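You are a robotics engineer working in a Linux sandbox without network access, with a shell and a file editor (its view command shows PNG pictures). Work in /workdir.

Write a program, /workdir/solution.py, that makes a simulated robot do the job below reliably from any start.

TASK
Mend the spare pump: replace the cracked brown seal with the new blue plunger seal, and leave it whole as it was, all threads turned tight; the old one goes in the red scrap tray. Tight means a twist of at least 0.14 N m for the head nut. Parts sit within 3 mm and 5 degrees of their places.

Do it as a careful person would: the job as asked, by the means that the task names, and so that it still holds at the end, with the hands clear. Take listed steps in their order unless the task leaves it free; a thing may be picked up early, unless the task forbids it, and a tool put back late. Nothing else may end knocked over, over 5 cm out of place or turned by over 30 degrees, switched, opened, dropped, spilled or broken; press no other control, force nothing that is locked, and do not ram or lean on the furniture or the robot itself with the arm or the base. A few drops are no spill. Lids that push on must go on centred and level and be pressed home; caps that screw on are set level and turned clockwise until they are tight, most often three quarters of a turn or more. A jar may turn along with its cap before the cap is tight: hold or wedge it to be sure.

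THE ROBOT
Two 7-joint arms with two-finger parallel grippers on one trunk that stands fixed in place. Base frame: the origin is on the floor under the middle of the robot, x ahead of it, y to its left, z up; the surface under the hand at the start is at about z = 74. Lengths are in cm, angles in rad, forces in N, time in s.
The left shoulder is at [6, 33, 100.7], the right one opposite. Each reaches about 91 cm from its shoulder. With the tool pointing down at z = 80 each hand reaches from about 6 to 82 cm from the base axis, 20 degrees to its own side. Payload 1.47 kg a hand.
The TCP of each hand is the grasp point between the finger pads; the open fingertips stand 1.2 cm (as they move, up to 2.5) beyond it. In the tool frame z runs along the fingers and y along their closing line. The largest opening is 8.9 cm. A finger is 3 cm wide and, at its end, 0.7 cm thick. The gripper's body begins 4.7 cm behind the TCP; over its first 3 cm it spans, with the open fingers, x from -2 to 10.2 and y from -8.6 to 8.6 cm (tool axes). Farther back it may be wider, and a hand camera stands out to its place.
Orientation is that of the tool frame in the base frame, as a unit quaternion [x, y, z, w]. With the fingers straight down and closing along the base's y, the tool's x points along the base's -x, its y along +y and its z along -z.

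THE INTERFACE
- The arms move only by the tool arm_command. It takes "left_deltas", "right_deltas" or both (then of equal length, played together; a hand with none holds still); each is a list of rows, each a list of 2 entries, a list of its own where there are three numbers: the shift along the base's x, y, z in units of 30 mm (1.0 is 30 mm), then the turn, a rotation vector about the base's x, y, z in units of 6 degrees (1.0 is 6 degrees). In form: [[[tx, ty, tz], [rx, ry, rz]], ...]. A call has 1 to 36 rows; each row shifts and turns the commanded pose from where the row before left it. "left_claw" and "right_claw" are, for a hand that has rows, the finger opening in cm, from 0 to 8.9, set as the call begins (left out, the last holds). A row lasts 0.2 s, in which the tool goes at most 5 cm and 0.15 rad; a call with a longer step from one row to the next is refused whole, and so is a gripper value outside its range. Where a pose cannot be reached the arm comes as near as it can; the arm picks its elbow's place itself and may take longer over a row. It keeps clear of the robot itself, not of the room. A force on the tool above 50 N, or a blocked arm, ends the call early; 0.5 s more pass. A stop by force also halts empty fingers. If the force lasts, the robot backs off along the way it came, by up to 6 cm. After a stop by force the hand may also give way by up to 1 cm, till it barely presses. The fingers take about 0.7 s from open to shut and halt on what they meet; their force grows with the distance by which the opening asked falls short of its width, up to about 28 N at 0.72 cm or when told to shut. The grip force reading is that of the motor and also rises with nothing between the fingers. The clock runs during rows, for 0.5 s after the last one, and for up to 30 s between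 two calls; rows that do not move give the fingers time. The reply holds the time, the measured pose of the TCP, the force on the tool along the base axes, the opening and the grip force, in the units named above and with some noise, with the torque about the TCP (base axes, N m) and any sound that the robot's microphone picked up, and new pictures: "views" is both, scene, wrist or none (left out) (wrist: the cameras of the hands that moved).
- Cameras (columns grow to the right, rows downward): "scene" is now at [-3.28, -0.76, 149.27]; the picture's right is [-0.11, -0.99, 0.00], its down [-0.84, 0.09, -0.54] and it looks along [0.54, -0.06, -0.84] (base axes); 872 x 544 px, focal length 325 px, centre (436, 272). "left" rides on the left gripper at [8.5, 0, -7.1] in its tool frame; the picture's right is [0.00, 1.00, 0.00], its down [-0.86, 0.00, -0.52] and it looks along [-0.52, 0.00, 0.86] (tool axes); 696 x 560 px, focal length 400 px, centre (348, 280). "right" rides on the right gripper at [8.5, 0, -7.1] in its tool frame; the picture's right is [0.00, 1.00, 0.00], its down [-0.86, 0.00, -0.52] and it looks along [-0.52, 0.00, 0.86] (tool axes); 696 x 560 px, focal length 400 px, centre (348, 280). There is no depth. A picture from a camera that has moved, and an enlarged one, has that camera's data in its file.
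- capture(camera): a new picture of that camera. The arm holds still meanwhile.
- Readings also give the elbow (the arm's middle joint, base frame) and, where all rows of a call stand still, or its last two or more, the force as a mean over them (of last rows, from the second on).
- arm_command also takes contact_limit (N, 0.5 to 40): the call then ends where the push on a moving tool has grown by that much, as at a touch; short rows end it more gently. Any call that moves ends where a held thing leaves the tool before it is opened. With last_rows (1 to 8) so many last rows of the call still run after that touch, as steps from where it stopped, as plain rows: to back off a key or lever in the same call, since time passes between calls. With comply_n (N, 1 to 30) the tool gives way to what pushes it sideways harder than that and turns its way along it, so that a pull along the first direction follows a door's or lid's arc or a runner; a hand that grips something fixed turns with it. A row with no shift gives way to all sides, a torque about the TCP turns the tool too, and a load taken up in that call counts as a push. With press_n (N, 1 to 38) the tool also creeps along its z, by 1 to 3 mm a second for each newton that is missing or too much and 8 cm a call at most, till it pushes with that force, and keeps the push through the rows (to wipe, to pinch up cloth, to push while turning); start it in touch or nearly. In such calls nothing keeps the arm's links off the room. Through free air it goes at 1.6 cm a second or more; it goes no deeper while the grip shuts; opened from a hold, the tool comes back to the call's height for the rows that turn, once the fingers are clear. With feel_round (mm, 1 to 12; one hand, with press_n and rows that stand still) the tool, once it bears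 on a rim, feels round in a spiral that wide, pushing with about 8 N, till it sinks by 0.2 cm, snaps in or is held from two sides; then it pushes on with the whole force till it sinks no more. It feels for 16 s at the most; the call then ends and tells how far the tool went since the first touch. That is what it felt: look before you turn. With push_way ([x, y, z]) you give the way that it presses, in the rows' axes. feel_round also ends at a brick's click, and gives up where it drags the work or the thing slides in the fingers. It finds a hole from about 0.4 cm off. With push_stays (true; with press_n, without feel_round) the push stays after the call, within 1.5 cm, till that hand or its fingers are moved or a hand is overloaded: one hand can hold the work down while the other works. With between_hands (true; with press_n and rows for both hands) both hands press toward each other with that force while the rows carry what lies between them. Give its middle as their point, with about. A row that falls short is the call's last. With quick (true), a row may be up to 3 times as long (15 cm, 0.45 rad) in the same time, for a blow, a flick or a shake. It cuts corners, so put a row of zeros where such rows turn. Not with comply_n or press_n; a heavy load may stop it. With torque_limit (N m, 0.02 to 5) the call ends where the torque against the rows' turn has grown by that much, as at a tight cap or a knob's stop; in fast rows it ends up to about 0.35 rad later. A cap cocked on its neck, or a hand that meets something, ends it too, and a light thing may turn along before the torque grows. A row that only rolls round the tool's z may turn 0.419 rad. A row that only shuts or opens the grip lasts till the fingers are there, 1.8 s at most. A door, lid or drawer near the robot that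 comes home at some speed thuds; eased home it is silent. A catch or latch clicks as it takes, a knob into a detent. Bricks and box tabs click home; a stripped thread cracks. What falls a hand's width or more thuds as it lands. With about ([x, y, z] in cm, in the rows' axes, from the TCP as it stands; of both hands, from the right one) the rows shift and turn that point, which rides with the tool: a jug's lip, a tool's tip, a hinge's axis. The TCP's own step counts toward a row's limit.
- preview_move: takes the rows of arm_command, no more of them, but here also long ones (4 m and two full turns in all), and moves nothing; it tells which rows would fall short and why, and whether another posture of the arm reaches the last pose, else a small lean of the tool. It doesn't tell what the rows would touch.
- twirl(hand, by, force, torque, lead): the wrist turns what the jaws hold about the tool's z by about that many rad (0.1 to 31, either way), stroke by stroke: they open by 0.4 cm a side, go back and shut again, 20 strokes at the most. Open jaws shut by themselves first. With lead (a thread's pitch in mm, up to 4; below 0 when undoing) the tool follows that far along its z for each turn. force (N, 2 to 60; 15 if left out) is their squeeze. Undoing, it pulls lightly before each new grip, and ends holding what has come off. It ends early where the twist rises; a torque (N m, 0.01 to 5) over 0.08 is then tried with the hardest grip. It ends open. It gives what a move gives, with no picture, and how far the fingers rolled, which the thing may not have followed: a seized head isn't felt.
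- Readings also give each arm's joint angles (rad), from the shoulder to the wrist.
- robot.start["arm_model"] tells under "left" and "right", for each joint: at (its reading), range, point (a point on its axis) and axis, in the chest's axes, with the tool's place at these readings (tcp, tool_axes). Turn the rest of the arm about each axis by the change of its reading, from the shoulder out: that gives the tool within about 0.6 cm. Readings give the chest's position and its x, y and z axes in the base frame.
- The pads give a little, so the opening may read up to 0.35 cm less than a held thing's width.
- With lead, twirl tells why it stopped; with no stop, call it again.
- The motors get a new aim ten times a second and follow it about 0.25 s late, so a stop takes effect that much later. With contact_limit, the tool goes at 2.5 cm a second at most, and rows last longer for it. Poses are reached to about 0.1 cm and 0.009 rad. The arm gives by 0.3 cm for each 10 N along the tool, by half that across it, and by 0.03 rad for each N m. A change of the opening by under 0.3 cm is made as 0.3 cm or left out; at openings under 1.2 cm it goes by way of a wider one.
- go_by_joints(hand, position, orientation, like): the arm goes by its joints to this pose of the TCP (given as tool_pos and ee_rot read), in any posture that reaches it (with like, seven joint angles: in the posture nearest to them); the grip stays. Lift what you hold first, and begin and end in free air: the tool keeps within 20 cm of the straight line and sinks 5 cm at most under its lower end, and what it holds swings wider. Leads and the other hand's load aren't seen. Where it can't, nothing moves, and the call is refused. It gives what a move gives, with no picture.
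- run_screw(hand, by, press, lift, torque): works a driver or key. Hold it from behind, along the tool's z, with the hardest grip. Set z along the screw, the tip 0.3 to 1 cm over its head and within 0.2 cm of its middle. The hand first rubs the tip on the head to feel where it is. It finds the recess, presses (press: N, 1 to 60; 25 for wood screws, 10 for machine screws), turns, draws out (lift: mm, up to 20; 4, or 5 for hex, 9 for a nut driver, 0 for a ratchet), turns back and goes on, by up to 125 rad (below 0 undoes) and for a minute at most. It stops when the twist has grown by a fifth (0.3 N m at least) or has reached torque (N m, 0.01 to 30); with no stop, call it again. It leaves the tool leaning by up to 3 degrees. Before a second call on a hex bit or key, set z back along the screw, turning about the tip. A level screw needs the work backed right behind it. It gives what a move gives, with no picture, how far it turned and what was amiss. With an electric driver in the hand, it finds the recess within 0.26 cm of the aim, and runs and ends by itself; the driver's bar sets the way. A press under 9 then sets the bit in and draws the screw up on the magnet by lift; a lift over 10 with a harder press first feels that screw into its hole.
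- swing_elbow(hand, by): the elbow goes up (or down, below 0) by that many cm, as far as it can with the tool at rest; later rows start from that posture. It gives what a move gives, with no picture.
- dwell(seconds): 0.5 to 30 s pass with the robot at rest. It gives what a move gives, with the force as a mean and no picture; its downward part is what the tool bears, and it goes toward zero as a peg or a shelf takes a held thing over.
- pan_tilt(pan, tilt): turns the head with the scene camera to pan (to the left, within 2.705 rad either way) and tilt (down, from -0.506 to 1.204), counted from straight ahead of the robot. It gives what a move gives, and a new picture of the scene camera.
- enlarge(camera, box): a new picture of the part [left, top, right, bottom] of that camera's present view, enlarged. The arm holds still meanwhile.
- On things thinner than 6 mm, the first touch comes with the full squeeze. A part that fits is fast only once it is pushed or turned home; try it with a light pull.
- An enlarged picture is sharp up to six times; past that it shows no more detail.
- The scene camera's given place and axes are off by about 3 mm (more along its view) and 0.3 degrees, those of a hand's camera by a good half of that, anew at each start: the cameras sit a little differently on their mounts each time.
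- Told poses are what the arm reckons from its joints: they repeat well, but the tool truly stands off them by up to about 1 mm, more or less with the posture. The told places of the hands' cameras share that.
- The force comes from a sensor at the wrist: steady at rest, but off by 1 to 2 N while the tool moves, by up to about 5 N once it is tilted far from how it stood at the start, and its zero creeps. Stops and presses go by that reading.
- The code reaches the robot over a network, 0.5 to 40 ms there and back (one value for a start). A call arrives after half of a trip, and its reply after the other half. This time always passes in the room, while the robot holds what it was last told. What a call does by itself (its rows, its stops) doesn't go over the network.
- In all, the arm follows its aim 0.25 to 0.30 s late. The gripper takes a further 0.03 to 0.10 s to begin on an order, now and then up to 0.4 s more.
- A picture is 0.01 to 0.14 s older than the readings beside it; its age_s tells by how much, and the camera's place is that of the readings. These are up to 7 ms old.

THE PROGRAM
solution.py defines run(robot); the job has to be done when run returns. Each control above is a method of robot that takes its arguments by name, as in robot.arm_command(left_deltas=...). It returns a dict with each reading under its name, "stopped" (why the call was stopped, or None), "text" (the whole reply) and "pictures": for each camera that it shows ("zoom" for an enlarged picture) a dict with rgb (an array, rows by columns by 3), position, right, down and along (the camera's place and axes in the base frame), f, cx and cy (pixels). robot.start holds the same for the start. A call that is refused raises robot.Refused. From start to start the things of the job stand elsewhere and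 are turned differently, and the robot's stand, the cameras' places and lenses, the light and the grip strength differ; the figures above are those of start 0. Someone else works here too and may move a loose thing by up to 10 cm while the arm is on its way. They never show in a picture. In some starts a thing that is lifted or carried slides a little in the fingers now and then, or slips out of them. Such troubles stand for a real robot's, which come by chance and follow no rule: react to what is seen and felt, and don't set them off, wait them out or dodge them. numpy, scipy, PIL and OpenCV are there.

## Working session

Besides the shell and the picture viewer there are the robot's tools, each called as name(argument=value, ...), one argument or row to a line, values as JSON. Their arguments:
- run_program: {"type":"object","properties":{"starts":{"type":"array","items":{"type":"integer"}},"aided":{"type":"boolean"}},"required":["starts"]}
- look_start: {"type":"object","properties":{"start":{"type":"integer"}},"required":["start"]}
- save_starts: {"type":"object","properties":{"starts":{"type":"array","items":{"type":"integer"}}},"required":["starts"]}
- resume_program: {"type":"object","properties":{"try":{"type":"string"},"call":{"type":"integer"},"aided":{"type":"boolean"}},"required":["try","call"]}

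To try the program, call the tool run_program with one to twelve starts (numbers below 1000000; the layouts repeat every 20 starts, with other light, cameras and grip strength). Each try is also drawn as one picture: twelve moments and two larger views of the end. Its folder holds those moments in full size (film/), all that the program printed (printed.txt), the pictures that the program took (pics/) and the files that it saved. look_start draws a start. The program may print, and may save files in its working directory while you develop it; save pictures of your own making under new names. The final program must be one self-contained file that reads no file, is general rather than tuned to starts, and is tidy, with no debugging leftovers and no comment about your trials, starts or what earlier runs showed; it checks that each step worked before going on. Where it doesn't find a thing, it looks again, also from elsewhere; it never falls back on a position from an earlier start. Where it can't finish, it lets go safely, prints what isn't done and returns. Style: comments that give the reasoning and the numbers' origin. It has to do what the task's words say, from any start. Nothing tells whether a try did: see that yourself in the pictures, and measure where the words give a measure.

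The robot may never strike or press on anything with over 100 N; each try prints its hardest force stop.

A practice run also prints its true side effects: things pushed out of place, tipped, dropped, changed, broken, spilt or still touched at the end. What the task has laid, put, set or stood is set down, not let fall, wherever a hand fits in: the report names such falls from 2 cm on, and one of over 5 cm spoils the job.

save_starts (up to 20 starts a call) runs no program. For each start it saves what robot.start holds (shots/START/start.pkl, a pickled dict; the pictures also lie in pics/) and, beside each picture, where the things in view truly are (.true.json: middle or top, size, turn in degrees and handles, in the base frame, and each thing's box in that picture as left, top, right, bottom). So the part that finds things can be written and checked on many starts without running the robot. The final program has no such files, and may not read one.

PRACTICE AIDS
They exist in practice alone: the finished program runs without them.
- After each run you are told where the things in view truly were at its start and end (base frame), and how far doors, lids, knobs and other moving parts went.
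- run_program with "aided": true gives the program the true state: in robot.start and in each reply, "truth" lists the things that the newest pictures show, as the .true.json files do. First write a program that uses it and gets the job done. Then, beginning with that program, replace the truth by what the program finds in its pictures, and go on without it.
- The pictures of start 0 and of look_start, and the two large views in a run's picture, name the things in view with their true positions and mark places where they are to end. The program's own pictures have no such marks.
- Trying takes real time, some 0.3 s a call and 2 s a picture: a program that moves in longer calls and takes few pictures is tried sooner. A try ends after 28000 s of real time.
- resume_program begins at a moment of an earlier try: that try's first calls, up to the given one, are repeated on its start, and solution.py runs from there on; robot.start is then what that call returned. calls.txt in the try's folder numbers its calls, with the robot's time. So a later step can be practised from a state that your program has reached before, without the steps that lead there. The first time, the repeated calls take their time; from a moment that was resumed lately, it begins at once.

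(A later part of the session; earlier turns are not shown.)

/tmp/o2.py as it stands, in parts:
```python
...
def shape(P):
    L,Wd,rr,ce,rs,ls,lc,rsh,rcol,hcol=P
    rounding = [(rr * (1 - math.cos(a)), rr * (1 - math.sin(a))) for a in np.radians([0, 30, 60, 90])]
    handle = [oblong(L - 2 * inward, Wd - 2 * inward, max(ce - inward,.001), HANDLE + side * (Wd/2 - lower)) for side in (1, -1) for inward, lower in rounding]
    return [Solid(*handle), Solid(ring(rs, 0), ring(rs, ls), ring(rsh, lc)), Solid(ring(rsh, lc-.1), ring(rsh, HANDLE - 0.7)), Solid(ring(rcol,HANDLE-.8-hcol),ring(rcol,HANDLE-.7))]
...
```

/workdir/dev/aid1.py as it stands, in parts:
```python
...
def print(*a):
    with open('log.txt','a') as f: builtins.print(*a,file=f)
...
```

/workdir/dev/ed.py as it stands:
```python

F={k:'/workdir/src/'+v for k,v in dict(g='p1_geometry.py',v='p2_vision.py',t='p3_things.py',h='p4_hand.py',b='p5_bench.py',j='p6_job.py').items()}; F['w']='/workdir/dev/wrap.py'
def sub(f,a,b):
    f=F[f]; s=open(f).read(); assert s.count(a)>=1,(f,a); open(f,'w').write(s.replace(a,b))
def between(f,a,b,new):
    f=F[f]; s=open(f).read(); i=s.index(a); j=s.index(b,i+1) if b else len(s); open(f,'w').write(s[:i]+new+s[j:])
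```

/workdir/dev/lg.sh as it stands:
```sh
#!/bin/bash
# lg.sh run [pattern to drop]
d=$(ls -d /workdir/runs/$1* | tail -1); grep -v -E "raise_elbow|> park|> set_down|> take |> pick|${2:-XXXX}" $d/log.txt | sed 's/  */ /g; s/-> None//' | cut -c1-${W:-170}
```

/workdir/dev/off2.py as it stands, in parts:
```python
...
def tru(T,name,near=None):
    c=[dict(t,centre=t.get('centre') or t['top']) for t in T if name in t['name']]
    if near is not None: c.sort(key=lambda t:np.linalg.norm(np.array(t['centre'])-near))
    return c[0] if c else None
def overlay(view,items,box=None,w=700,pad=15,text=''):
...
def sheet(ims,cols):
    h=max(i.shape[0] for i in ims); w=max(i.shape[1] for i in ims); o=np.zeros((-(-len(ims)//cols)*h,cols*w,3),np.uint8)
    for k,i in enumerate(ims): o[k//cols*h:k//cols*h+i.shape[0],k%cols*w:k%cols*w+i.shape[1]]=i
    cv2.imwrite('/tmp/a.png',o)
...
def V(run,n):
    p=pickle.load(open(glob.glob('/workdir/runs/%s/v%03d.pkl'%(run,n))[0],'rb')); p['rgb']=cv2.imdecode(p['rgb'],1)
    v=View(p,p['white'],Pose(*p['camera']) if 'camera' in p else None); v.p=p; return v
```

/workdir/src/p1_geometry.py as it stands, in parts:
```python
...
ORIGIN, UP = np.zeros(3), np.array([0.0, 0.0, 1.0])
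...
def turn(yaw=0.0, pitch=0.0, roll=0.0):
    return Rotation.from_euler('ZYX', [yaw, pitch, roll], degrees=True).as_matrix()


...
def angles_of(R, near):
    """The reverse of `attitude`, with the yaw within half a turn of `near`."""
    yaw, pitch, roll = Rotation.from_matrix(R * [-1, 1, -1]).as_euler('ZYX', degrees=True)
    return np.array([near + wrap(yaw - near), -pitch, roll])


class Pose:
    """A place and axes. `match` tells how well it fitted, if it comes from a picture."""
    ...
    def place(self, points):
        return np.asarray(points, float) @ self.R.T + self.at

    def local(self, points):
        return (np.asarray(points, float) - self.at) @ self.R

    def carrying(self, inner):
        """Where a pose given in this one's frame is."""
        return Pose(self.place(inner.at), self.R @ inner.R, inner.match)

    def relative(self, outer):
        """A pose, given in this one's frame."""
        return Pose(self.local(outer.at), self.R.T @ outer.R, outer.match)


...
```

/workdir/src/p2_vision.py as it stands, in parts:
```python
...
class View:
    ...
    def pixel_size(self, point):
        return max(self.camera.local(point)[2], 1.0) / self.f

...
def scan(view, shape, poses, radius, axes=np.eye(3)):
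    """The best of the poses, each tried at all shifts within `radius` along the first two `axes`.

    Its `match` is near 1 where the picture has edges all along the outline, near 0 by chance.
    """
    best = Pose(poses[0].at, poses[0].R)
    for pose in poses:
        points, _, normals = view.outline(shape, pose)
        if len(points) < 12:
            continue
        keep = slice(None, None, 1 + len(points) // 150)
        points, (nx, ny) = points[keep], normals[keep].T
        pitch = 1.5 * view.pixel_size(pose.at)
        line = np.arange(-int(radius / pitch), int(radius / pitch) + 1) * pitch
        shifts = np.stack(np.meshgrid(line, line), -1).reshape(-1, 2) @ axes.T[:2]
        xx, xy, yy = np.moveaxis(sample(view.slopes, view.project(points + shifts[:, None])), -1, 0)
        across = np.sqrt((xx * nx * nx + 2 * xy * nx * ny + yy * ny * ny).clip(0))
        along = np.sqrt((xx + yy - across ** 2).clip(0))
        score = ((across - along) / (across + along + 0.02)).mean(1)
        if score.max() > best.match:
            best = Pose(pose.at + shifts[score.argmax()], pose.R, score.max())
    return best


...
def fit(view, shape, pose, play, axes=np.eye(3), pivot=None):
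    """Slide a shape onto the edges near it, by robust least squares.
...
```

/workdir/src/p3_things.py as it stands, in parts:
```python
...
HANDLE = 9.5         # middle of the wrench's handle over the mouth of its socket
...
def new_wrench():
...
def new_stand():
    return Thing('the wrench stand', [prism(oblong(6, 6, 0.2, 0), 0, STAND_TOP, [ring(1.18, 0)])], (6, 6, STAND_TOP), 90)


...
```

```bash
cd /workdir && dev/lg.sh 029_start11 | sed -n '/== step 11/,/^ 1013/p' | cut -c1-150; cat > /tmp/o1.py <<'E'
exec(open('dev/off2.py').read())
import sys
w=new_wrench(); ims=[]
r='029_start11'
fs=sorted(glob.glob('runs/%s/v*.pkl'%r))
last=None
for n in range(len(fs)):
    v=V(r,n); h=v.p['hands'][1]
    if h[4] and 1.5<h[3]<1.7 and norm(v.camera.at-h[1])<13:
        tool=Pose(h[1],h[2]); t=tru(v.p['truth'],'wrench'); 
        if last is None or norm(last-h[1])>.3:
            print(n,'true centre in tool',tool.local(t['centre']),t['tilt'],angles_of(tool.R,70)); 
            if len(ims)<6: ims.append(overlay(v,[(w.shape,tool.carrying(Pose(*V(r,n+1).p['hands'][1][4])))],[280,60,420,470],w=260,text=str(n)))
        last=h[1]
sheet(ims,6)
E
python3 /tmp/o1.py
```

```text
 926 == step 11 call 258
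 926 > tighten 1
 926 > take_wrench R
 937 find_wrench R -> True P[ 47.54 -28.01 74. ] y90.1 t0.0 m0.60 P[ 47.54 -28.01 74.35] y90.5 t2.5 m0.00
 946 . R to [ 47.54 -28.67 84.61] is [ 47.58 -28.72 84.61] [90.4 39.9 -0.1] F [-0.7 0. 0.1] tw -0.05 
 947 shut_on R wrench 1.60  hold P[ 5.95 -0. 8.36] y180.0 t39.7 m0.00 open 1.64 ERR [ 0.2 -0.02 -0.1 ] yaw 0 tilt 3
 950 . R to [ 47.55 -28.68 88.36] is [ 47.64 -28.79 88.38] [90.4 39.9 -0.1] F [-0.8 0. -0.8] tw -0.07 
 950 > dock R nut 27.51 60 0 1.60
 954 check_hold R  hold P[6.05 0.04 8.18] y179.8 t38.9 m0.65 open 1.60 ERR [ 0.05 -0.25 0.02] yaw -0 tilt 1
 957 find_socket R  hold P[6. 0.06 8.22] y179.8 t38.5 m0.58 open 1.60 ERR [ 0.03 -0.22 0.02] yaw -0 tilt 1
 958 > ease_down R P[46.55 -0.67 86.99] y87.9 t0.0 m0.00 1.60 <function Job.dock.<locals>.<lambda> at 0x7fafff8d56c0>
 959 . R to [46.57 -1.09 99.56] is [46.57 -1.13 99.57] [87.9 38.5 -0.1] F [-0.7 0.1 -1. ] tw -0.06 
 965 . R to [46.57 -1.1 96.93] is [46.62 -1.15 97.24] [87.9 38.6 -0.1] F [-0.4 -0.5 0. ] tw -0.05 TOUCH
 967 . R to [46.54 -0.68 87.2 ] is [46.56 -0.72 87.17] [83.9 38.6 -0.1] F [-2.3 -0.3 -0.8] tw -0.07 
 968 . R to [46.54 -0.68 87.2 ] is [46.52 -0.72 87.17] [79.9 38.6 -0.2] F [-1.8 -1.1 -3.8] tw 0.06 
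 969 . R to [46.54 -0.68 87.2 ] is [46.51 -0.74 87.18] [75.9 38.6 -0.2] F [-3.5 -2.2 -3.2] tw 0.18 
 970 . R to [46.54 -0.68 87.2 ] is [46.49 -0.72 87.18] [72. 38.6 -0.2] F [-4. -1.7 -3.1] tw 0.12 
 972 . R to [46.54 -0.68 87.2 ] is [46.47 -0.73 87.18] [68.1 38.6 -0.2] F [-4.1 -2.6 -2.8] tw 0.19 
 973 . R to [46.54 -0.68 87.2 ] is [46.39 -0.73 87.2 ] [64.1 38.7 -0.1] F [-6. -3.1 -2. ] tw 0.31 
 974 . R to [46.54 -0.68 87.2 ] is [46.52 -0.73 87.22] [68. 38.6 -0. ] F [-4.4 -1.5 -1.1] tw -0.08 
 976 . R to [ 46.43 -1.11 100.67] is [ 46.6 -1.08 100.65] [68. 38.6 -0. ] F [-1. 0.2 -1.1] tw -0.09 
 976 == step 12 call 298
 976 > tighten 0
 976 > dock R nut 19.55 60 0 1.60
 979 check_hold R  hold P[6. 0.06 8.22] y179.8 t38.5 m0.58 open 1.60 ERR [-0.05 -0.24 0.06] yaw 0 tilt 2
 982 find_socket R  hold P[5.95 0.06 8.26] y179.8 t38.1 m0.53 open 1.60 ERR [-0.05 -0.21 0.05] yaw 0 tilt 2
 984 > ease_down R P[46.51 10.54 86.99] y80.3 t0.0 m0.00 1.60 <function Job.dock.<locals>.<lambda> at 0x7fafff855a80>
 984 . R to [46.48 10.12 99.56] is [46.51 10.11 99.57] [80.2 38.1 -0.2] F [-0.8 0. -0.7] tw -0.08 
 990 . R to [46.49 10.12 96.93] is [46.51 10.14 97.22] [80.1 38.2 -0.2] F [-0.6 -0.3 0.1] tw -0.05 TOUCH
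 992 . R to [46.52 10.54 87.2 ] is [46.53 10.52 87.17] [76.1 38.2 -0.2] F [-1. -0.5 -0.6] tw -0.04 
 993 . R to [46.52 10.54 87.2 ] is [46.47 10.51 87.17] [72.1 38.2 -0.2] F [-2.1 -2.2 0.4] tw 0.11 
 994 . R to [46.52 10.54 87.2 ] is [46.48 10.51 87.17] [68.2 38.2 -0.1] F [-2.7 -4.2 0. ] tw 0.23 
 995 . R to [46.52 10.54 87.2 ] is [46.49 10.5 87.19] [72.1 38.2 -0.2] F [-1.7 -0.4 -1.1] tw -0.11 
 997 . R to [ 46.43 10.12 100.67] is [ 46.42 10.18 100.69] [72.1 38.1 -0.2] F [-0.7 -0.1 -0.9] tw -0.09 
 997 == step 13 call 319
 997 > return_wrench
 997 > dock R stand 90.11 180 0.35 2.40
 1003 check_hold R  hold P[5.88 0.01 9.22] y179.9 t40.1 m0.53 open 1.60 ERR [ 0.04 0.46 -0.34] yaw -0 tilt 1
 1006 find_socket R  hold P[5.88 0.01 9.22] y179.9 t40.1 m0.52 open 1.60 ERR [ 0.05 0.46 -0.34] yaw -0 tilt 1
 1008 > ease_down R P[ 47.01 -28.12 74.35] y90.0 t0.0 m0.00 2.40 <function Job.dock.<locals>.<lambda> at 0x7fafff856a20>
 1008 . R to [ 47.01 -29.57 88.39] is [ 47.01 -29.59 88.34] [90. 40.1 -0.1] F [-0.9 -0.1 -0.6] tw -0.08 
 1012 . R to [ 47.01 -29.58 84.97] is [ 47.08 -29.62 87.37] [90. 40.1 -0.1] F [-0.8 0.5 0.1] tw -0.07 TOUCH
 1013 find_socket R -0.22  hold P[ 6.18 -0.02 8.66] y179.9 t43.7 m0.47 open 1.60 ERR [ 0.03 0.25 -0.1 ] yaw -0 tilt 3
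30 true centre in tool [2.64 0.09 4.35] 1 [87.58 39.69  0.01]
33 true centre in tool [2.64 0.04 4.39] 2 [79.42 38.25 -0.2 ]
36 true centre in tool [2.71 0.05 4.73] 1 [90.13 38.15 -0.39]
39 true centre in tool [2.75 0.01 4.7 ] 3 [90.05 40.02 -0.36]
40 true centre in tool [2.75 0.01 4.71] 7 [90.15 43.59 -0.15]
43 true centre in tool [2.77 0.02 4.73] 6 [89.94 43.08 -0.06]
44 true centre in tool [2.72 0.05 4.76] 10 [90.06 46.57  0.06]
47 true centre in tool [2.75 0.03 4.76] 6 [89.96 42.9   0.1 ]
48 true centre in tool [2.7  0.03 4.71] 9 [90.   46.31  0.  ]
51 true centre in tool [2.75 0.02 4.76] 5 [89.9  42.79  0.04]
52 true centre in tool [2.8  0.04 4.71] 8 [90.19 46.21  0.19]
55 true centre in tool [ 2.8  -0.02  4.68] 5 [90.31 42.56  0.31]
```

View /tmp/a.png

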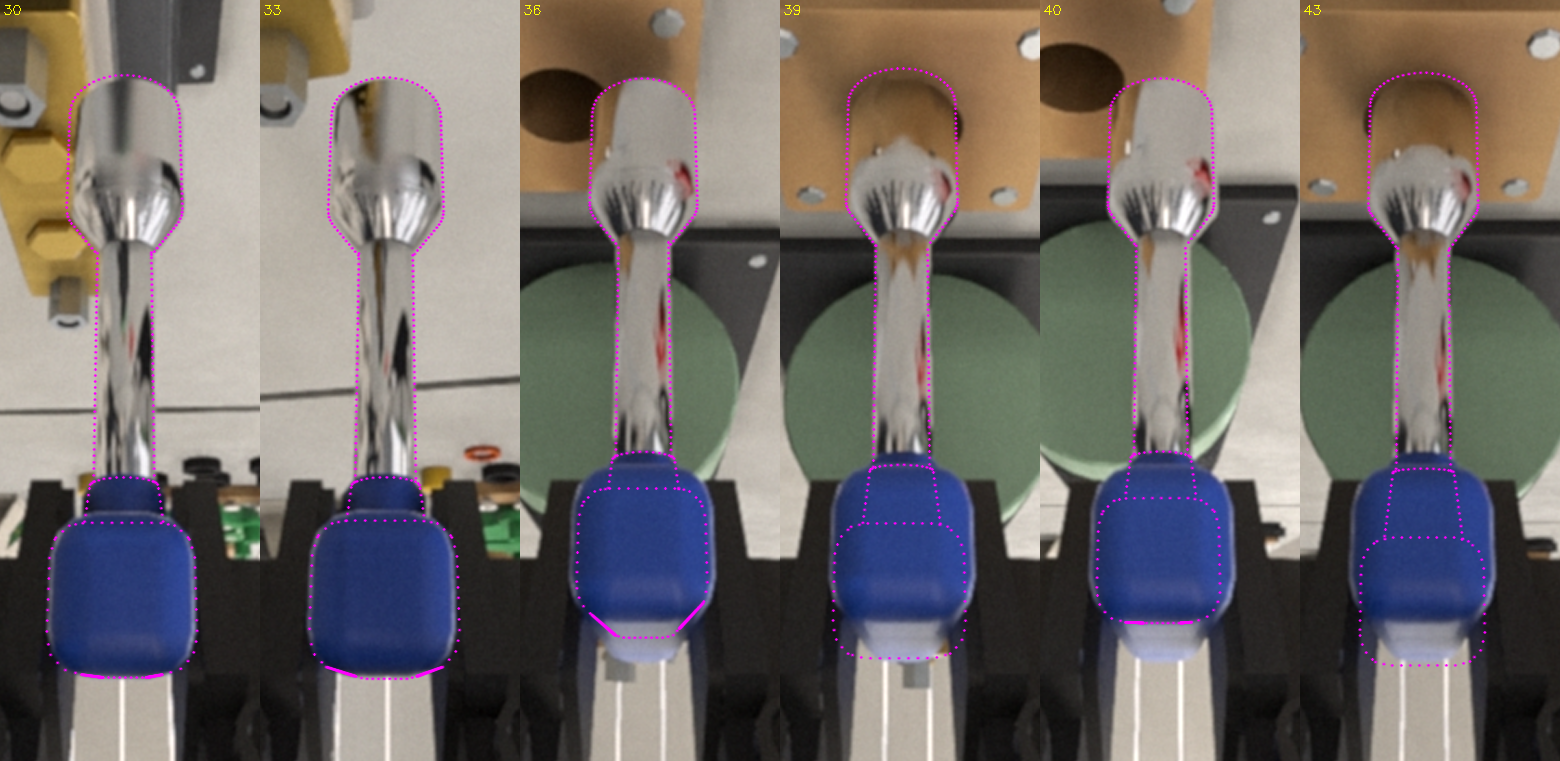

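```bash
cd /workdir && cat > /tmp/e.py <<'E'
exec(open('dev/ed.py').read())
sub('v','''        pitch = 1.5 * view.pixel_size(pose.at)
''','''        pitch = 1.5 * np.median(view.camera.local(points)[:, 2]) / view.f
''')
E
python3 /tmp/e.py; cat > /tmp/o1.py <<'E'
exec(open('dev/off2.py').read())
w=new_wrench(); ims=[]
def swung(pose,about,pitch):
    return about.carrying(Pose(ORIGIN,turn(0,pitch))).carrying(about.relative(pose))
def est(view,tool,held):
    plane=tool.R[:,[0,2,1]]
    end=lambda p: Pose(max(p.place([[x,0,HANDLE] for x in (-4,4)]),key=lambda q:-norm(q-view.camera.at)),tool.R)
    rough=scan(view,w.shape[:1],[swung(held,end(held),p) for p in (-6,0,6)],1.2,plane)
    cands=[]
    for _ in range(2):
        rough=scan(view,w.shape,[swung(rough,end(rough),p) for p in np.arange(-9,9.1,.4)/(1+3*_)],.12,plane)
    return rough,fit(view,w.shape,rough,(0.15, 0.02, 0.15, 0.1, 1.5, 0.1),tool.R,tool.at)
for r in ('029_start11','029_start8','029_start3','029_start14'):
  last=None; hold=None
  for n in range(len(glob.glob('runs/%s/v*.pkl'%r))):
    v=V(r,n); h=v.p['hands'][1]
    if h[4] and 1.5<h[3]<1.7 and norm(v.camera.at-h[1])<13:
        tool=Pose(h[1],h[2]); t=tru(v.p['truth'],'wrench'); hold=hold or Pose(*h[4])
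        if (last is None or norm(last-h[1])>.3) and n<48:
            t0=time.time(); ro,p=est(v,tool,tool.carrying(hold))
            print(r,n,'%.2f %.2f'%(ro.match,p.match),'ERR',p.place(w.centre)-t['centre'],'tilt %.1f/%d'%(p.tilt,t['tilt']),tool.local(p.at),'%.1f'%tool.relative(p).tilt,'%.1fs'%(time.time()-t0))
            if len(ims)<5: ims.append(overlay(v,[(w.shape,p)],[280,60,420,470],w=260,text=str(n)))
        last=h[1]
v=V('029_start11',29); st=new_stand(); ims.append(overlay(v,[(st.shape,Pose([47.54,-28.01,74],turn(90))),],w=260,pad=40)); 
sheet(ims,6)
E
python3 /tmp/o1.py
```

```text
029_start11 30 0.52 0.65 ERR [ 0.05 -0.26  0.02] tilt 0.8/1 [6.06 0.04 8.18] 38.9 0.4s
029_start11 33 0.57 0.66 ERR [-0.03 -0.29  0.04] tilt 0.7/2 [6.08 0.03 8.18] 39.0 0.4s
029_start11 36 0.44 0.66 ERR [ 0.05 -0.76 -0.39] tilt 4.5/1 [7.05 0.01 8.36] 42.7 0.4s
029_start11 39 0.45 0.49 ERR [-0.   -0.77 -0.45] tilt 3.4/3 [7.16 0.01 8.29] 43.4 0.4s
029_start11 40 0.42 0.63 ERR [ 0.   -0.66 -0.45] tilt 1.0/7 [7.02 0.01 8.37] 42.6 0.4s
029_start11 43 0.43 0.47 ERR [ 0.01 -0.74 -0.44] tilt 0.2/6 [7.14 0.01 8.3 ] 43.3 0.5s
029_start11 44 0.42 0.65 ERR [ 0.07 -0.69 -0.45] tilt 4.0/10 [ 7.01 -0.03  8.37] 42.6 0.4s
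029_start11 47 0.46 0.65 ERR [ 0.04 -0.7  -0.39] tilt 0.3/6 [ 7.01 -0.02  8.37] 42.5 0.5s
029_start8 33 0.53 0.71 ERR [-0.   -0.16 -0.08] tilt 1.5/0 [6.16 0.01 8.18] 38.6 0.5s
029_start8 36 0.60 0.73 ERR [ 0.08 -0.2  -0.05] tilt 1.6/0 [ 6.15 -0.06  8.22] 38.6 0.4s
029_start8 39 0.50 0.45 ERR [-0.02 -0.66 -0.29] tilt 0.9/3 [ 6.77 -0.01  8.24] 41.0 0.5s
029_start8 40 0.46 0.64 ERR [ 0.01 -0.64 -0.31] tilt 2.1/2 [6.7  0.01 8.3 ] 40.3 0.4s
029_start8 43 0.44 0.63 ERR [-0.05 -0.61 -0.31] tilt 0.4/3 [6.7  0.02 8.29] 40.3 0.3s
029_start8 46 0.48 0.67 ERR [-0.05 -0.54 -0.29] tilt 0.5/3 [6.69 0.02 8.3 ] 40.3 0.4s
029_start3 30 0.60 0.74 ERR [ 0.03 -0.19 -0.06] tilt 0.1/0 [6.18 0.01 8.2 ] 40.0 0.5s
029_start3 33 0.59 0.69 ERR [-0.   -0.16 -0.12] tilt 0.1/1 [6.19 0.01 8.24] 40.1 0.5s
029_start3 36 0.49 0.62 ERR [-0.03 -0.43 -0.18] tilt 1.0/1 [6.43 0.   8.19] 40.7 0.5s
029_start3 39 0.54 0.65 ERR [-0.01 -0.38 -0.2 ] tilt 0.2/2 [ 6.42 -0.01  8.19] 40.7 0.5s
029_start3 40 0.50 0.58 ERR [ 0.03 -0.4  -0.2 ] tilt 3.0/5 [6.4  0.03 8.19] 40.6 0.5s
029_start3 43 0.53 0.45 ERR [ 0.01 -0.43 -0.22] tilt 0.7/2 [6.5  0.02 8.12] 41.3 0.5s
029_start14 34 0.57 0.76 ERR [ 0.06 -0.   -0.07] tilt 0.4/0 [ 6.22 -0.    8.28] 40.2 0.5s
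029_start14 37 0.55 0.67 ERR [-0.04 -0.36 -0.13] tilt 0.3/0 [ 6.5  -0.03  8.07] 40.2 0.5s
029_start14 40 0.51 0.64 ERR [-0.06 -0.38 -0.16] tilt 0.6/1 [ 6.57 -0.    8.12] 40.5 0.5s
029_start14 43 0.56 0.69 ERR [ 0.01 -0.39 -0.17] tilt 0.2/1 [ 6.58 -0.02  8.12] 40.5 0.4s
```

View /tmp/a.png

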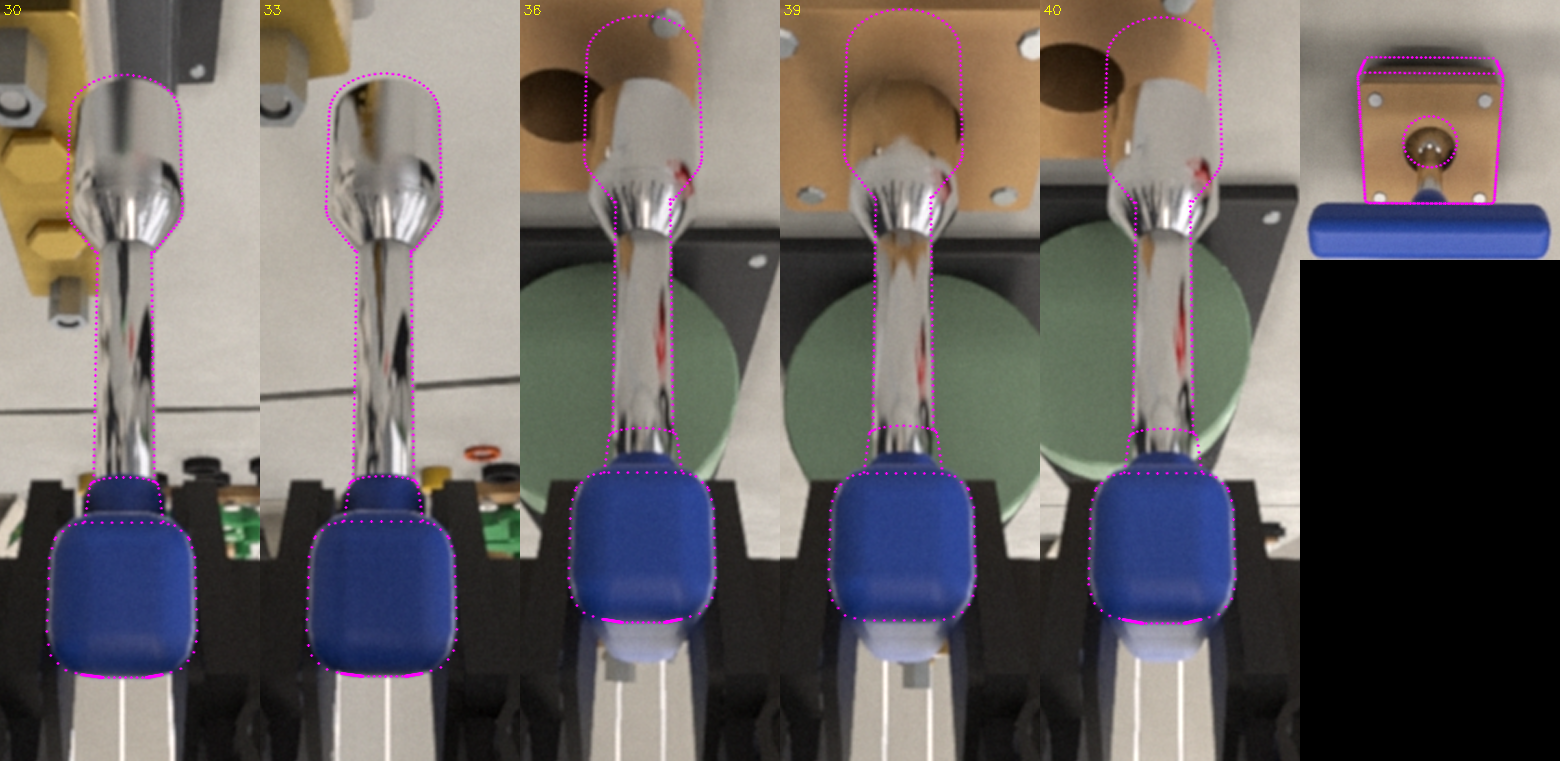

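```bash
cd /workdir && wc -l src/*.py && cat src/p1_geometry.py src/p2_vision.py
```

```text
  148 src/p1_geometry.py
  151 src/p2_vision.py
  219 src/p3_things.py
  197 src/p4_hand.py
  278 src/p5_bench.py
  466 src/p6_job.py
 1459 total
"""Mend the spare pump: swap the cracked brown plunger seal for the new blue one.

The fingers spin the two head nuts off, lift head and seal case away in one piece, change the
seal, and put all back; the tee wrench then pulls the nuts tight. Things are found by fitting
models of their outlines to the pictures, and each is looked at again just before it is taken
and, in the fingers, just before it is fitted. Lengths are in cm, angles in degrees, forces in N.
"""
import contextlib
import itertools
import math

import cv2
import numpy as np
from numpy.linalg import norm
from scipy.spatial import ConvexHull
from scipy.spatial.transform import Rotation

TABLE = 74.0
ORIGIN, UP = np.zeros(3), np.array([0.0, 0.0, 1.0])


class Trouble(Exception):
    """A step went wrong."""


class Dropped(Trouble):
    """The held thing has left the fingers."""


# ---------------------------------------------------------------------------------- geometry

def wrap(angle, period=360.0):
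    return (angle + period / 2) % period - period / 2


def turn(yaw=0.0, pitch=0.0, roll=0.0):
    return Rotation.from_euler('ZYX', [yaw, pitch, roll], degrees=True).as_matrix()


def attitude(angles):
    """Tool axes for (yaw, lean, roll).

    All zero is fingers down with the camera toward the robot. The lean is about the closing line;
    a positive one brings the camera under the hand.
    """
    return turn(angles[0], -angles[1], angles[2]) * [-1, 1, -1]


def angles_of(R, near):
    """The reverse of `attitude`, with the yaw within half a turn of `near`."""
    yaw, pitch, roll = Rotation.from_matrix(R * [-1, 1, -1]).as_euler('ZYX', degrees=True)
    return np.array([near + wrap(yaw - near), -pitch, roll])


class Pose:
    """A place and axes. `match` tells how well it fitted, if it comes from a picture."""

    def __init__(self, at, R=np.eye(3), match=0.0):
        self.at, self.R, self.match = np.array(at, float), R, match

    @property
    def yaw(self):
        return math.degrees(math.atan2(self.R[1, 0], self.R[0, 0]))

    @property
    def tilt(self):
        return math.degrees(math.acos(min(1.0, abs(self.R[2, 2]))))

    def place(self, points):
        return np.asarray(points, float) @ self.R.T + self.at

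    def local(self, points):
        return (np.asarray(points, float) - self.at) @ self.R

    def carrying(self, inner):
        """Where a pose given in this one's frame is."""
        return Pose(self.place(inner.at), self.R @ inner.R, inner.match)

    def relative(self, outer):
        """A pose, given in this one's frame."""
        return Pose(self.local(outer.at), self.R.T @ outer.R, outer.match)


def ring(radius, z, at=(0, 0), sides=32):
    """Corners of a level regular polygon; a hexagon has its flats toward x."""
    a = np.radians(30 + np.arange(sides) * 360 / sides)
    return np.column_stack([at[0] + radius * np.cos(a), at[1] + radius * np.sin(a), np.full(sides, z)])


def oblong(length, width, corner, z, at=(0, 0)):
    """Outline of a level rectangle with rounded corners."""
    a = np.radians([quarter * 90 + k * 22.5 for quarter in range(4) for k in range(5)])
    signs = np.repeat([[1, 1], [-1, 1], [-1, -1], [1, -1]], 5, 0)
    flat = signs * [length / 2 - corner, width / 2 - corner] + corner * np.column_stack([np.cos(a), np.sin(a)])
    return np.column_stack([flat + at, np.full(20, z)])


class Solid:
    """The convex hull of some outlines. It shows its silhouette, and those `rims` that face the eye."""

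    def __init__(self, *outlines, rims=()):
        self.corners, self.rims = np.concatenate(outlines), rims
        self.faces = np.unique(ConvexHull(self.corners).equations.round(6), axis=0)

    def segments(self, eye):
        rays = self.corners - eye
        sight = rays.mean(0)
        flat = rays @ np.linalg.svd(sight[None])[2][1:].T / np.maximum(rays @ sight, 1e-3)[:, None]
        middle = self.corners[:, 2].mean()
        loops = [self.corners[ConvexHull(flat).vertices]]
        loops += [rim for rim in self.rims if (eye[2] - rim[0, 2]) * (rim[0, 2] - middle) > 0]
        return np.concatenate([np.stack([loop, np.roll(loop, -1, 0)], 1) for loop in loops])

    def blocks(self, points, eye):
        """Whether the sight line from each point to the eye passes through the solid."""
        outside = points @ self.faces[:, :3].T + self.faces[:, 3]
        rate = (eye - points) @ self.faces[:, :3].T
        cross = -outside / np.where(abs(rate) < 1e-9, 1e-9, rate)
        return np.where(rate > -1e-9, cross, 1).min(1) - np.where(rate > -1e-9, 0, cross).max(1).clip(0) > 1e-3


def prism(outline, foot, top, holes=()):
    """An upright solid on an outline, with the outlines of the holes through it."""
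    low, high = ([loop + [0, 0, z] for loop in (outline, *holes)] for z in (foot, top))
    return Solid(low[0], high[0], rims=low + high)


def edge_points(shape, eye, spacing):
    """Points on the edges of a shape (a list of solids) that the eye sees, and the edges' directions."""
    points, ways = [], []
    for part in shape:
        segments = part.segments(eye)
        span = segments[:, 1] - segments[:, 0]
        length = norm(span, axis=1)
        ends = np.cumsum(length)
        along = np.arange(spacing / 2, ends[-1], spacing)
        k = np.searchsorted(ends, along)
        way = span[k] / length[k, None]
        point = segments[k, 1] - way * (ends[k] - along)[:, None]
        seen = np.ones(len(point), bool)
        for other in shape:
            if other is not part:
                seen &= ~other.blocks(point, eye)
        points.append(point[seen])
        ways.append(way[seen])
    return np.concatenate(points), np.concatenate(ways)


# ------------------------------------------------------------------------------------ vision

class View:
    """A picture with its camera's pose (axes right, down, along) and that camera's colour for grey."""

    def __init__(self, picture, white=1.0, camera=None):
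        self.rgb, self.white = np.asarray(picture['rgb'], np.float32), white
        told = np.array([picture['right'], picture['down'], picture['along']], float).T
        self.camera = camera or Pose(picture['position'], told)
        # The told centre counts from the first pixel's corner, OpenCV from its middle.
        self.f, self.centre = picture['f'], np.array([picture['cx'], picture['cy']]) - 0.5
        self.smooth = cv2.GaussianBlur(self.rgb, (0, 0), 0.7)
        self.clear = np.ones(self.rgb.shape[:2], np.uint8)
        # Products of the colour slopes, relative to the brightness so that dark and light count alike.
        blurred = cv2.GaussianBlur(self.rgb, (0, 0), 1.2)
        level = norm(blurred, axis=2, keepdims=True) + 40
        gx, gy = (cv2.Sobel(blurred, cv2.CV_32F, k, 1 - k, scale=0.125) / level for k in (1, 0))
        self.slopes = np.dstack([(gx * gx).sum(2), (gx * gy).sum(2), (gy * gy).sum(2)])

    def project(self, points):
        local = self.camera.local(points)
        return self.centre + self.f * local[..., :2] / np.maximum(local[..., 2:], 0.1)

    def on_level(self, pixel, z):
        ray = self.camera.R @ np.append((pixel - self.centre) / self.f, 1)
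        return self.camera.at + ray * (z - self.camera.at[2]) / min(ray[2], -1e-3)

    def pixel_size(self, point):
        return max(self.camera.local(point)[2], 1.0) / self.f

    def shows(self, points):
        return sample(self.clear, self.project(points)) > 0

    def hide(self, corners):
        cv2.fillConvexPoly(self.clear, cv2.convexHull(self.project(corners).round().astype(np.int32)), 0)

    def shares(self, rgb):
        """Red, green and blue as shares of their sum, without the camera's cast."""
        rgb = rgb / self.white + 4  # the 4 keeps the grain in black parts from looking coloured
        return np.moveaxis(rgb / rgb.sum(-1, keepdims=True), -1, 0)

    def outline(self, shape, pose):
        """A shape's visible edge points, 3 px apart: in space, in the picture, and their normals."""
        points, ways = edge_points(shape, pose.local(self.camera.at), 3 * self.pixel_size(pose.at))
        points, ways = pose.place(points), ways @ pose.R.T
        seen = self.shows(points)
        points, ways = points[seen], ways[seen]
        pixels = self.project(points)
        tangent = self.project(points + 0.01 * ways) - pixels
        return points, pixels, tangent[:, ::-1] * [1, -1] / (norm(tangent, axis=1)[:, None] + 1e-12)


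def sample(image, pixels):
    """The image at these places; zero outside it."""
    if pixels.size == 0:
        return np.zeros(pixels.shape[:-1] + image.shape[2:])
    grid = np.asarray(pixels, np.float32).reshape(-1, pixels.shape[-2], 2)
    return cv2.remap(image, grid, None, cv2.INTER_LINEAR).reshape(pixels.shape[:-1] + image.shape[2:])


def cast_of(picture):
    """The colour of the grey table, which fills most of the picture's middle."""
    rgb = np.asarray(picture['rgb'], float)
    rows, columns = rgb.shape[:2]
    middle = rgb[rows // 5:rows * 3 // 5, columns // 4:columns * 3 // 4].reshape(-1, 3)
    white = np.median(middle[middle.sum(1) >= np.median(middle.sum(1))], axis=0)
    return white / white.mean()


def scan(view, shape, poses, radius, axes=np.eye(3)):
    """The best of the poses, each tried at all shifts within `radius` along the first two `axes`.

    Its `match` is near 1 where the picture has edges all along the outline, near 0 by chance.
    """
    best = Pose(poses[0].at, poses[0].R)
    for pose in poses:
        points, _, normals = view.outline(shape, pose)
        if len(points) < 12:
            continue
        keep = slice(None, None, 1 + len(points) // 150)
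        points, (nx, ny) = points[keep], normals[keep].T
        pitch = 1.5 * np.median(view.camera.local(points)[:, 2]) / view.f
        line = np.arange(-int(radius / pitch), int(radius / pitch) + 1) * pitch
        shifts = np.stack(np.meshgrid(line, line), -1).reshape(-1, 2) @ axes.T[:2]
        xx, xy, yy = np.moveaxis(sample(view.slopes, view.project(points + shifts[:, None])), -1, 0)
        across = np.sqrt((xx * nx * nx + 2 * xy * nx * ny + yy * ny * ny).clip(0))
        along = np.sqrt((xx + yy - across ** 2).clip(0))
        score = ((across - along) / (across + along + 0.02)).mean(1)
        if score.max() > best.match:
            best = Pose(pose.at + shifts[score.argmax()], pose.R, score.max())
    return best


def nearest_edges(view, pixels, normals, reach):
    """For each point, how far along its normal the best edge lies (px), and its contrast (0: none)."""
    steps = np.arange(-reach - 1.5, reach + 1.6, 0.5)
    line = pixels[:, None] + steps[:, None] * normals[:, None]
    tangent = normals[:, None, ::-1] * [1, -1]
    colours = sum(sample(view.smooth, line + k * tangent) for k in (-1, 0, 1)) / 3
    slope = norm(colours[:, 4:] - colours[:, :-4], axis=-1)
    contrast = (slope / (norm(colours[:, 4:] + colours[:, :-4], axis=-1) / 2 + 40))[:, 1:-1]
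    before, peak, after = slope[:, :-2], slope[:, 1:-1], slope[:, 2:]
    offsets = steps[3:-3] + 0.25 * (before - after) / np.minimum(before - 2 * peak + after, -1e-6)
    merit = np.sqrt(contrast) * np.exp(-0.5 * (steps[3:-3] / (0.7 * reach)) ** 2)
    merit *= (peak >= before) & (peak > after) & (contrast > 0.035)
    best = np.arange(len(pixels)), merit.argmax(1)
    return offsets[best], contrast[best] * (merit[best] > 0)


def fit(view, shape, pose, play, axes=np.eye(3), pivot=None):
    """Slide a shape onto the edges near it, by robust least squares.

    `play` is how far it may plausibly shift along and turn about the three `axes`. The result's
    `match` is the share of its edge points that have an edge within a pixel.
    """
    pose, moved = Pose(pose.at, pose.R), np.zeros(6)
    scale = np.concatenate([play[:3], np.radians(play[3:])])
    for reach in (6, 4, 3, 2, 2, 1.5, 1.5):
        points, pixels, normals = view.outline(shape, pose)
        if len(points) < 12:
            return Pose(pose.at, pose.R)
        centre = pose.at if pivot is None else pivot
        gaps, contrast = nearest_edges(view, pixels, normals, reach)
        motions = list(axes.T) + [np.cross(axis, points - centre) for axis in axes.T]
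        rates = np.array([((view.project(points + 1e-4 * m) - pixels) * normals).sum(1) / 1e-4 for m in motions])
        rates, gaps, step = rates.T * scale, gaps * (contrast > 0), np.zeros(6)
        for _ in range(4):
            weight = 4 * np.minimum(1, contrast / 0.2) / (1 + ((gaps - rates @ step) / (0.25 * reach)) ** 2) ** 2
            step = np.linalg.solve((rates.T * weight) @ rates + np.eye(6), (rates.T * weight) @ gaps - moved)
        moved += step
        swing = Rotation.from_rotvec(axes @ (step * scale)[3:]).as_matrix()
        pose = Pose(centre + swing @ (pose.at - centre) + axes @ (step * scale)[:3], swing @ pose.R,
                    np.mean((contrast > 0) & (abs(gaps - rates @ step) < 1)))
    return pose


def patches(view, colour):
    """Middle and size (px) of each patch of a colour."""
    mask = (colour(*view.shares(view.smooth)) & (view.clear > 0)).astype(np.uint8)
    _, _, boxes, middles = cv2.connectedComponentsWithStats(cv2.morphologyEx(mask, cv2.MORPH_CLOSE, np.ones((3, 3))))
    return [(middle, max(box[2:4])) for box, middle in zip(boxes[1:], middles[1:]) if box[4] > 5]


def specks(view, size):
    """Places where edges of all directions crowd within `size` px, as they do on a small part."""
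    xx, xy, yy = np.moveaxis(cv2.GaussianBlur(view.slopes, (0, 0), size / 3), -1, 0)
    weaker = ((xx + yy) / 2 - np.hypot((xx - yy) / 2, xy)) * view.clear
    peaks = (weaker >= cv2.dilate(weaker, np.ones((int(size) | 1,) * 2))) & (weaker * size > 1e-3)
    return [(np.array([column, row], float), size) for row, column in np.argwhere(peaks)]
```

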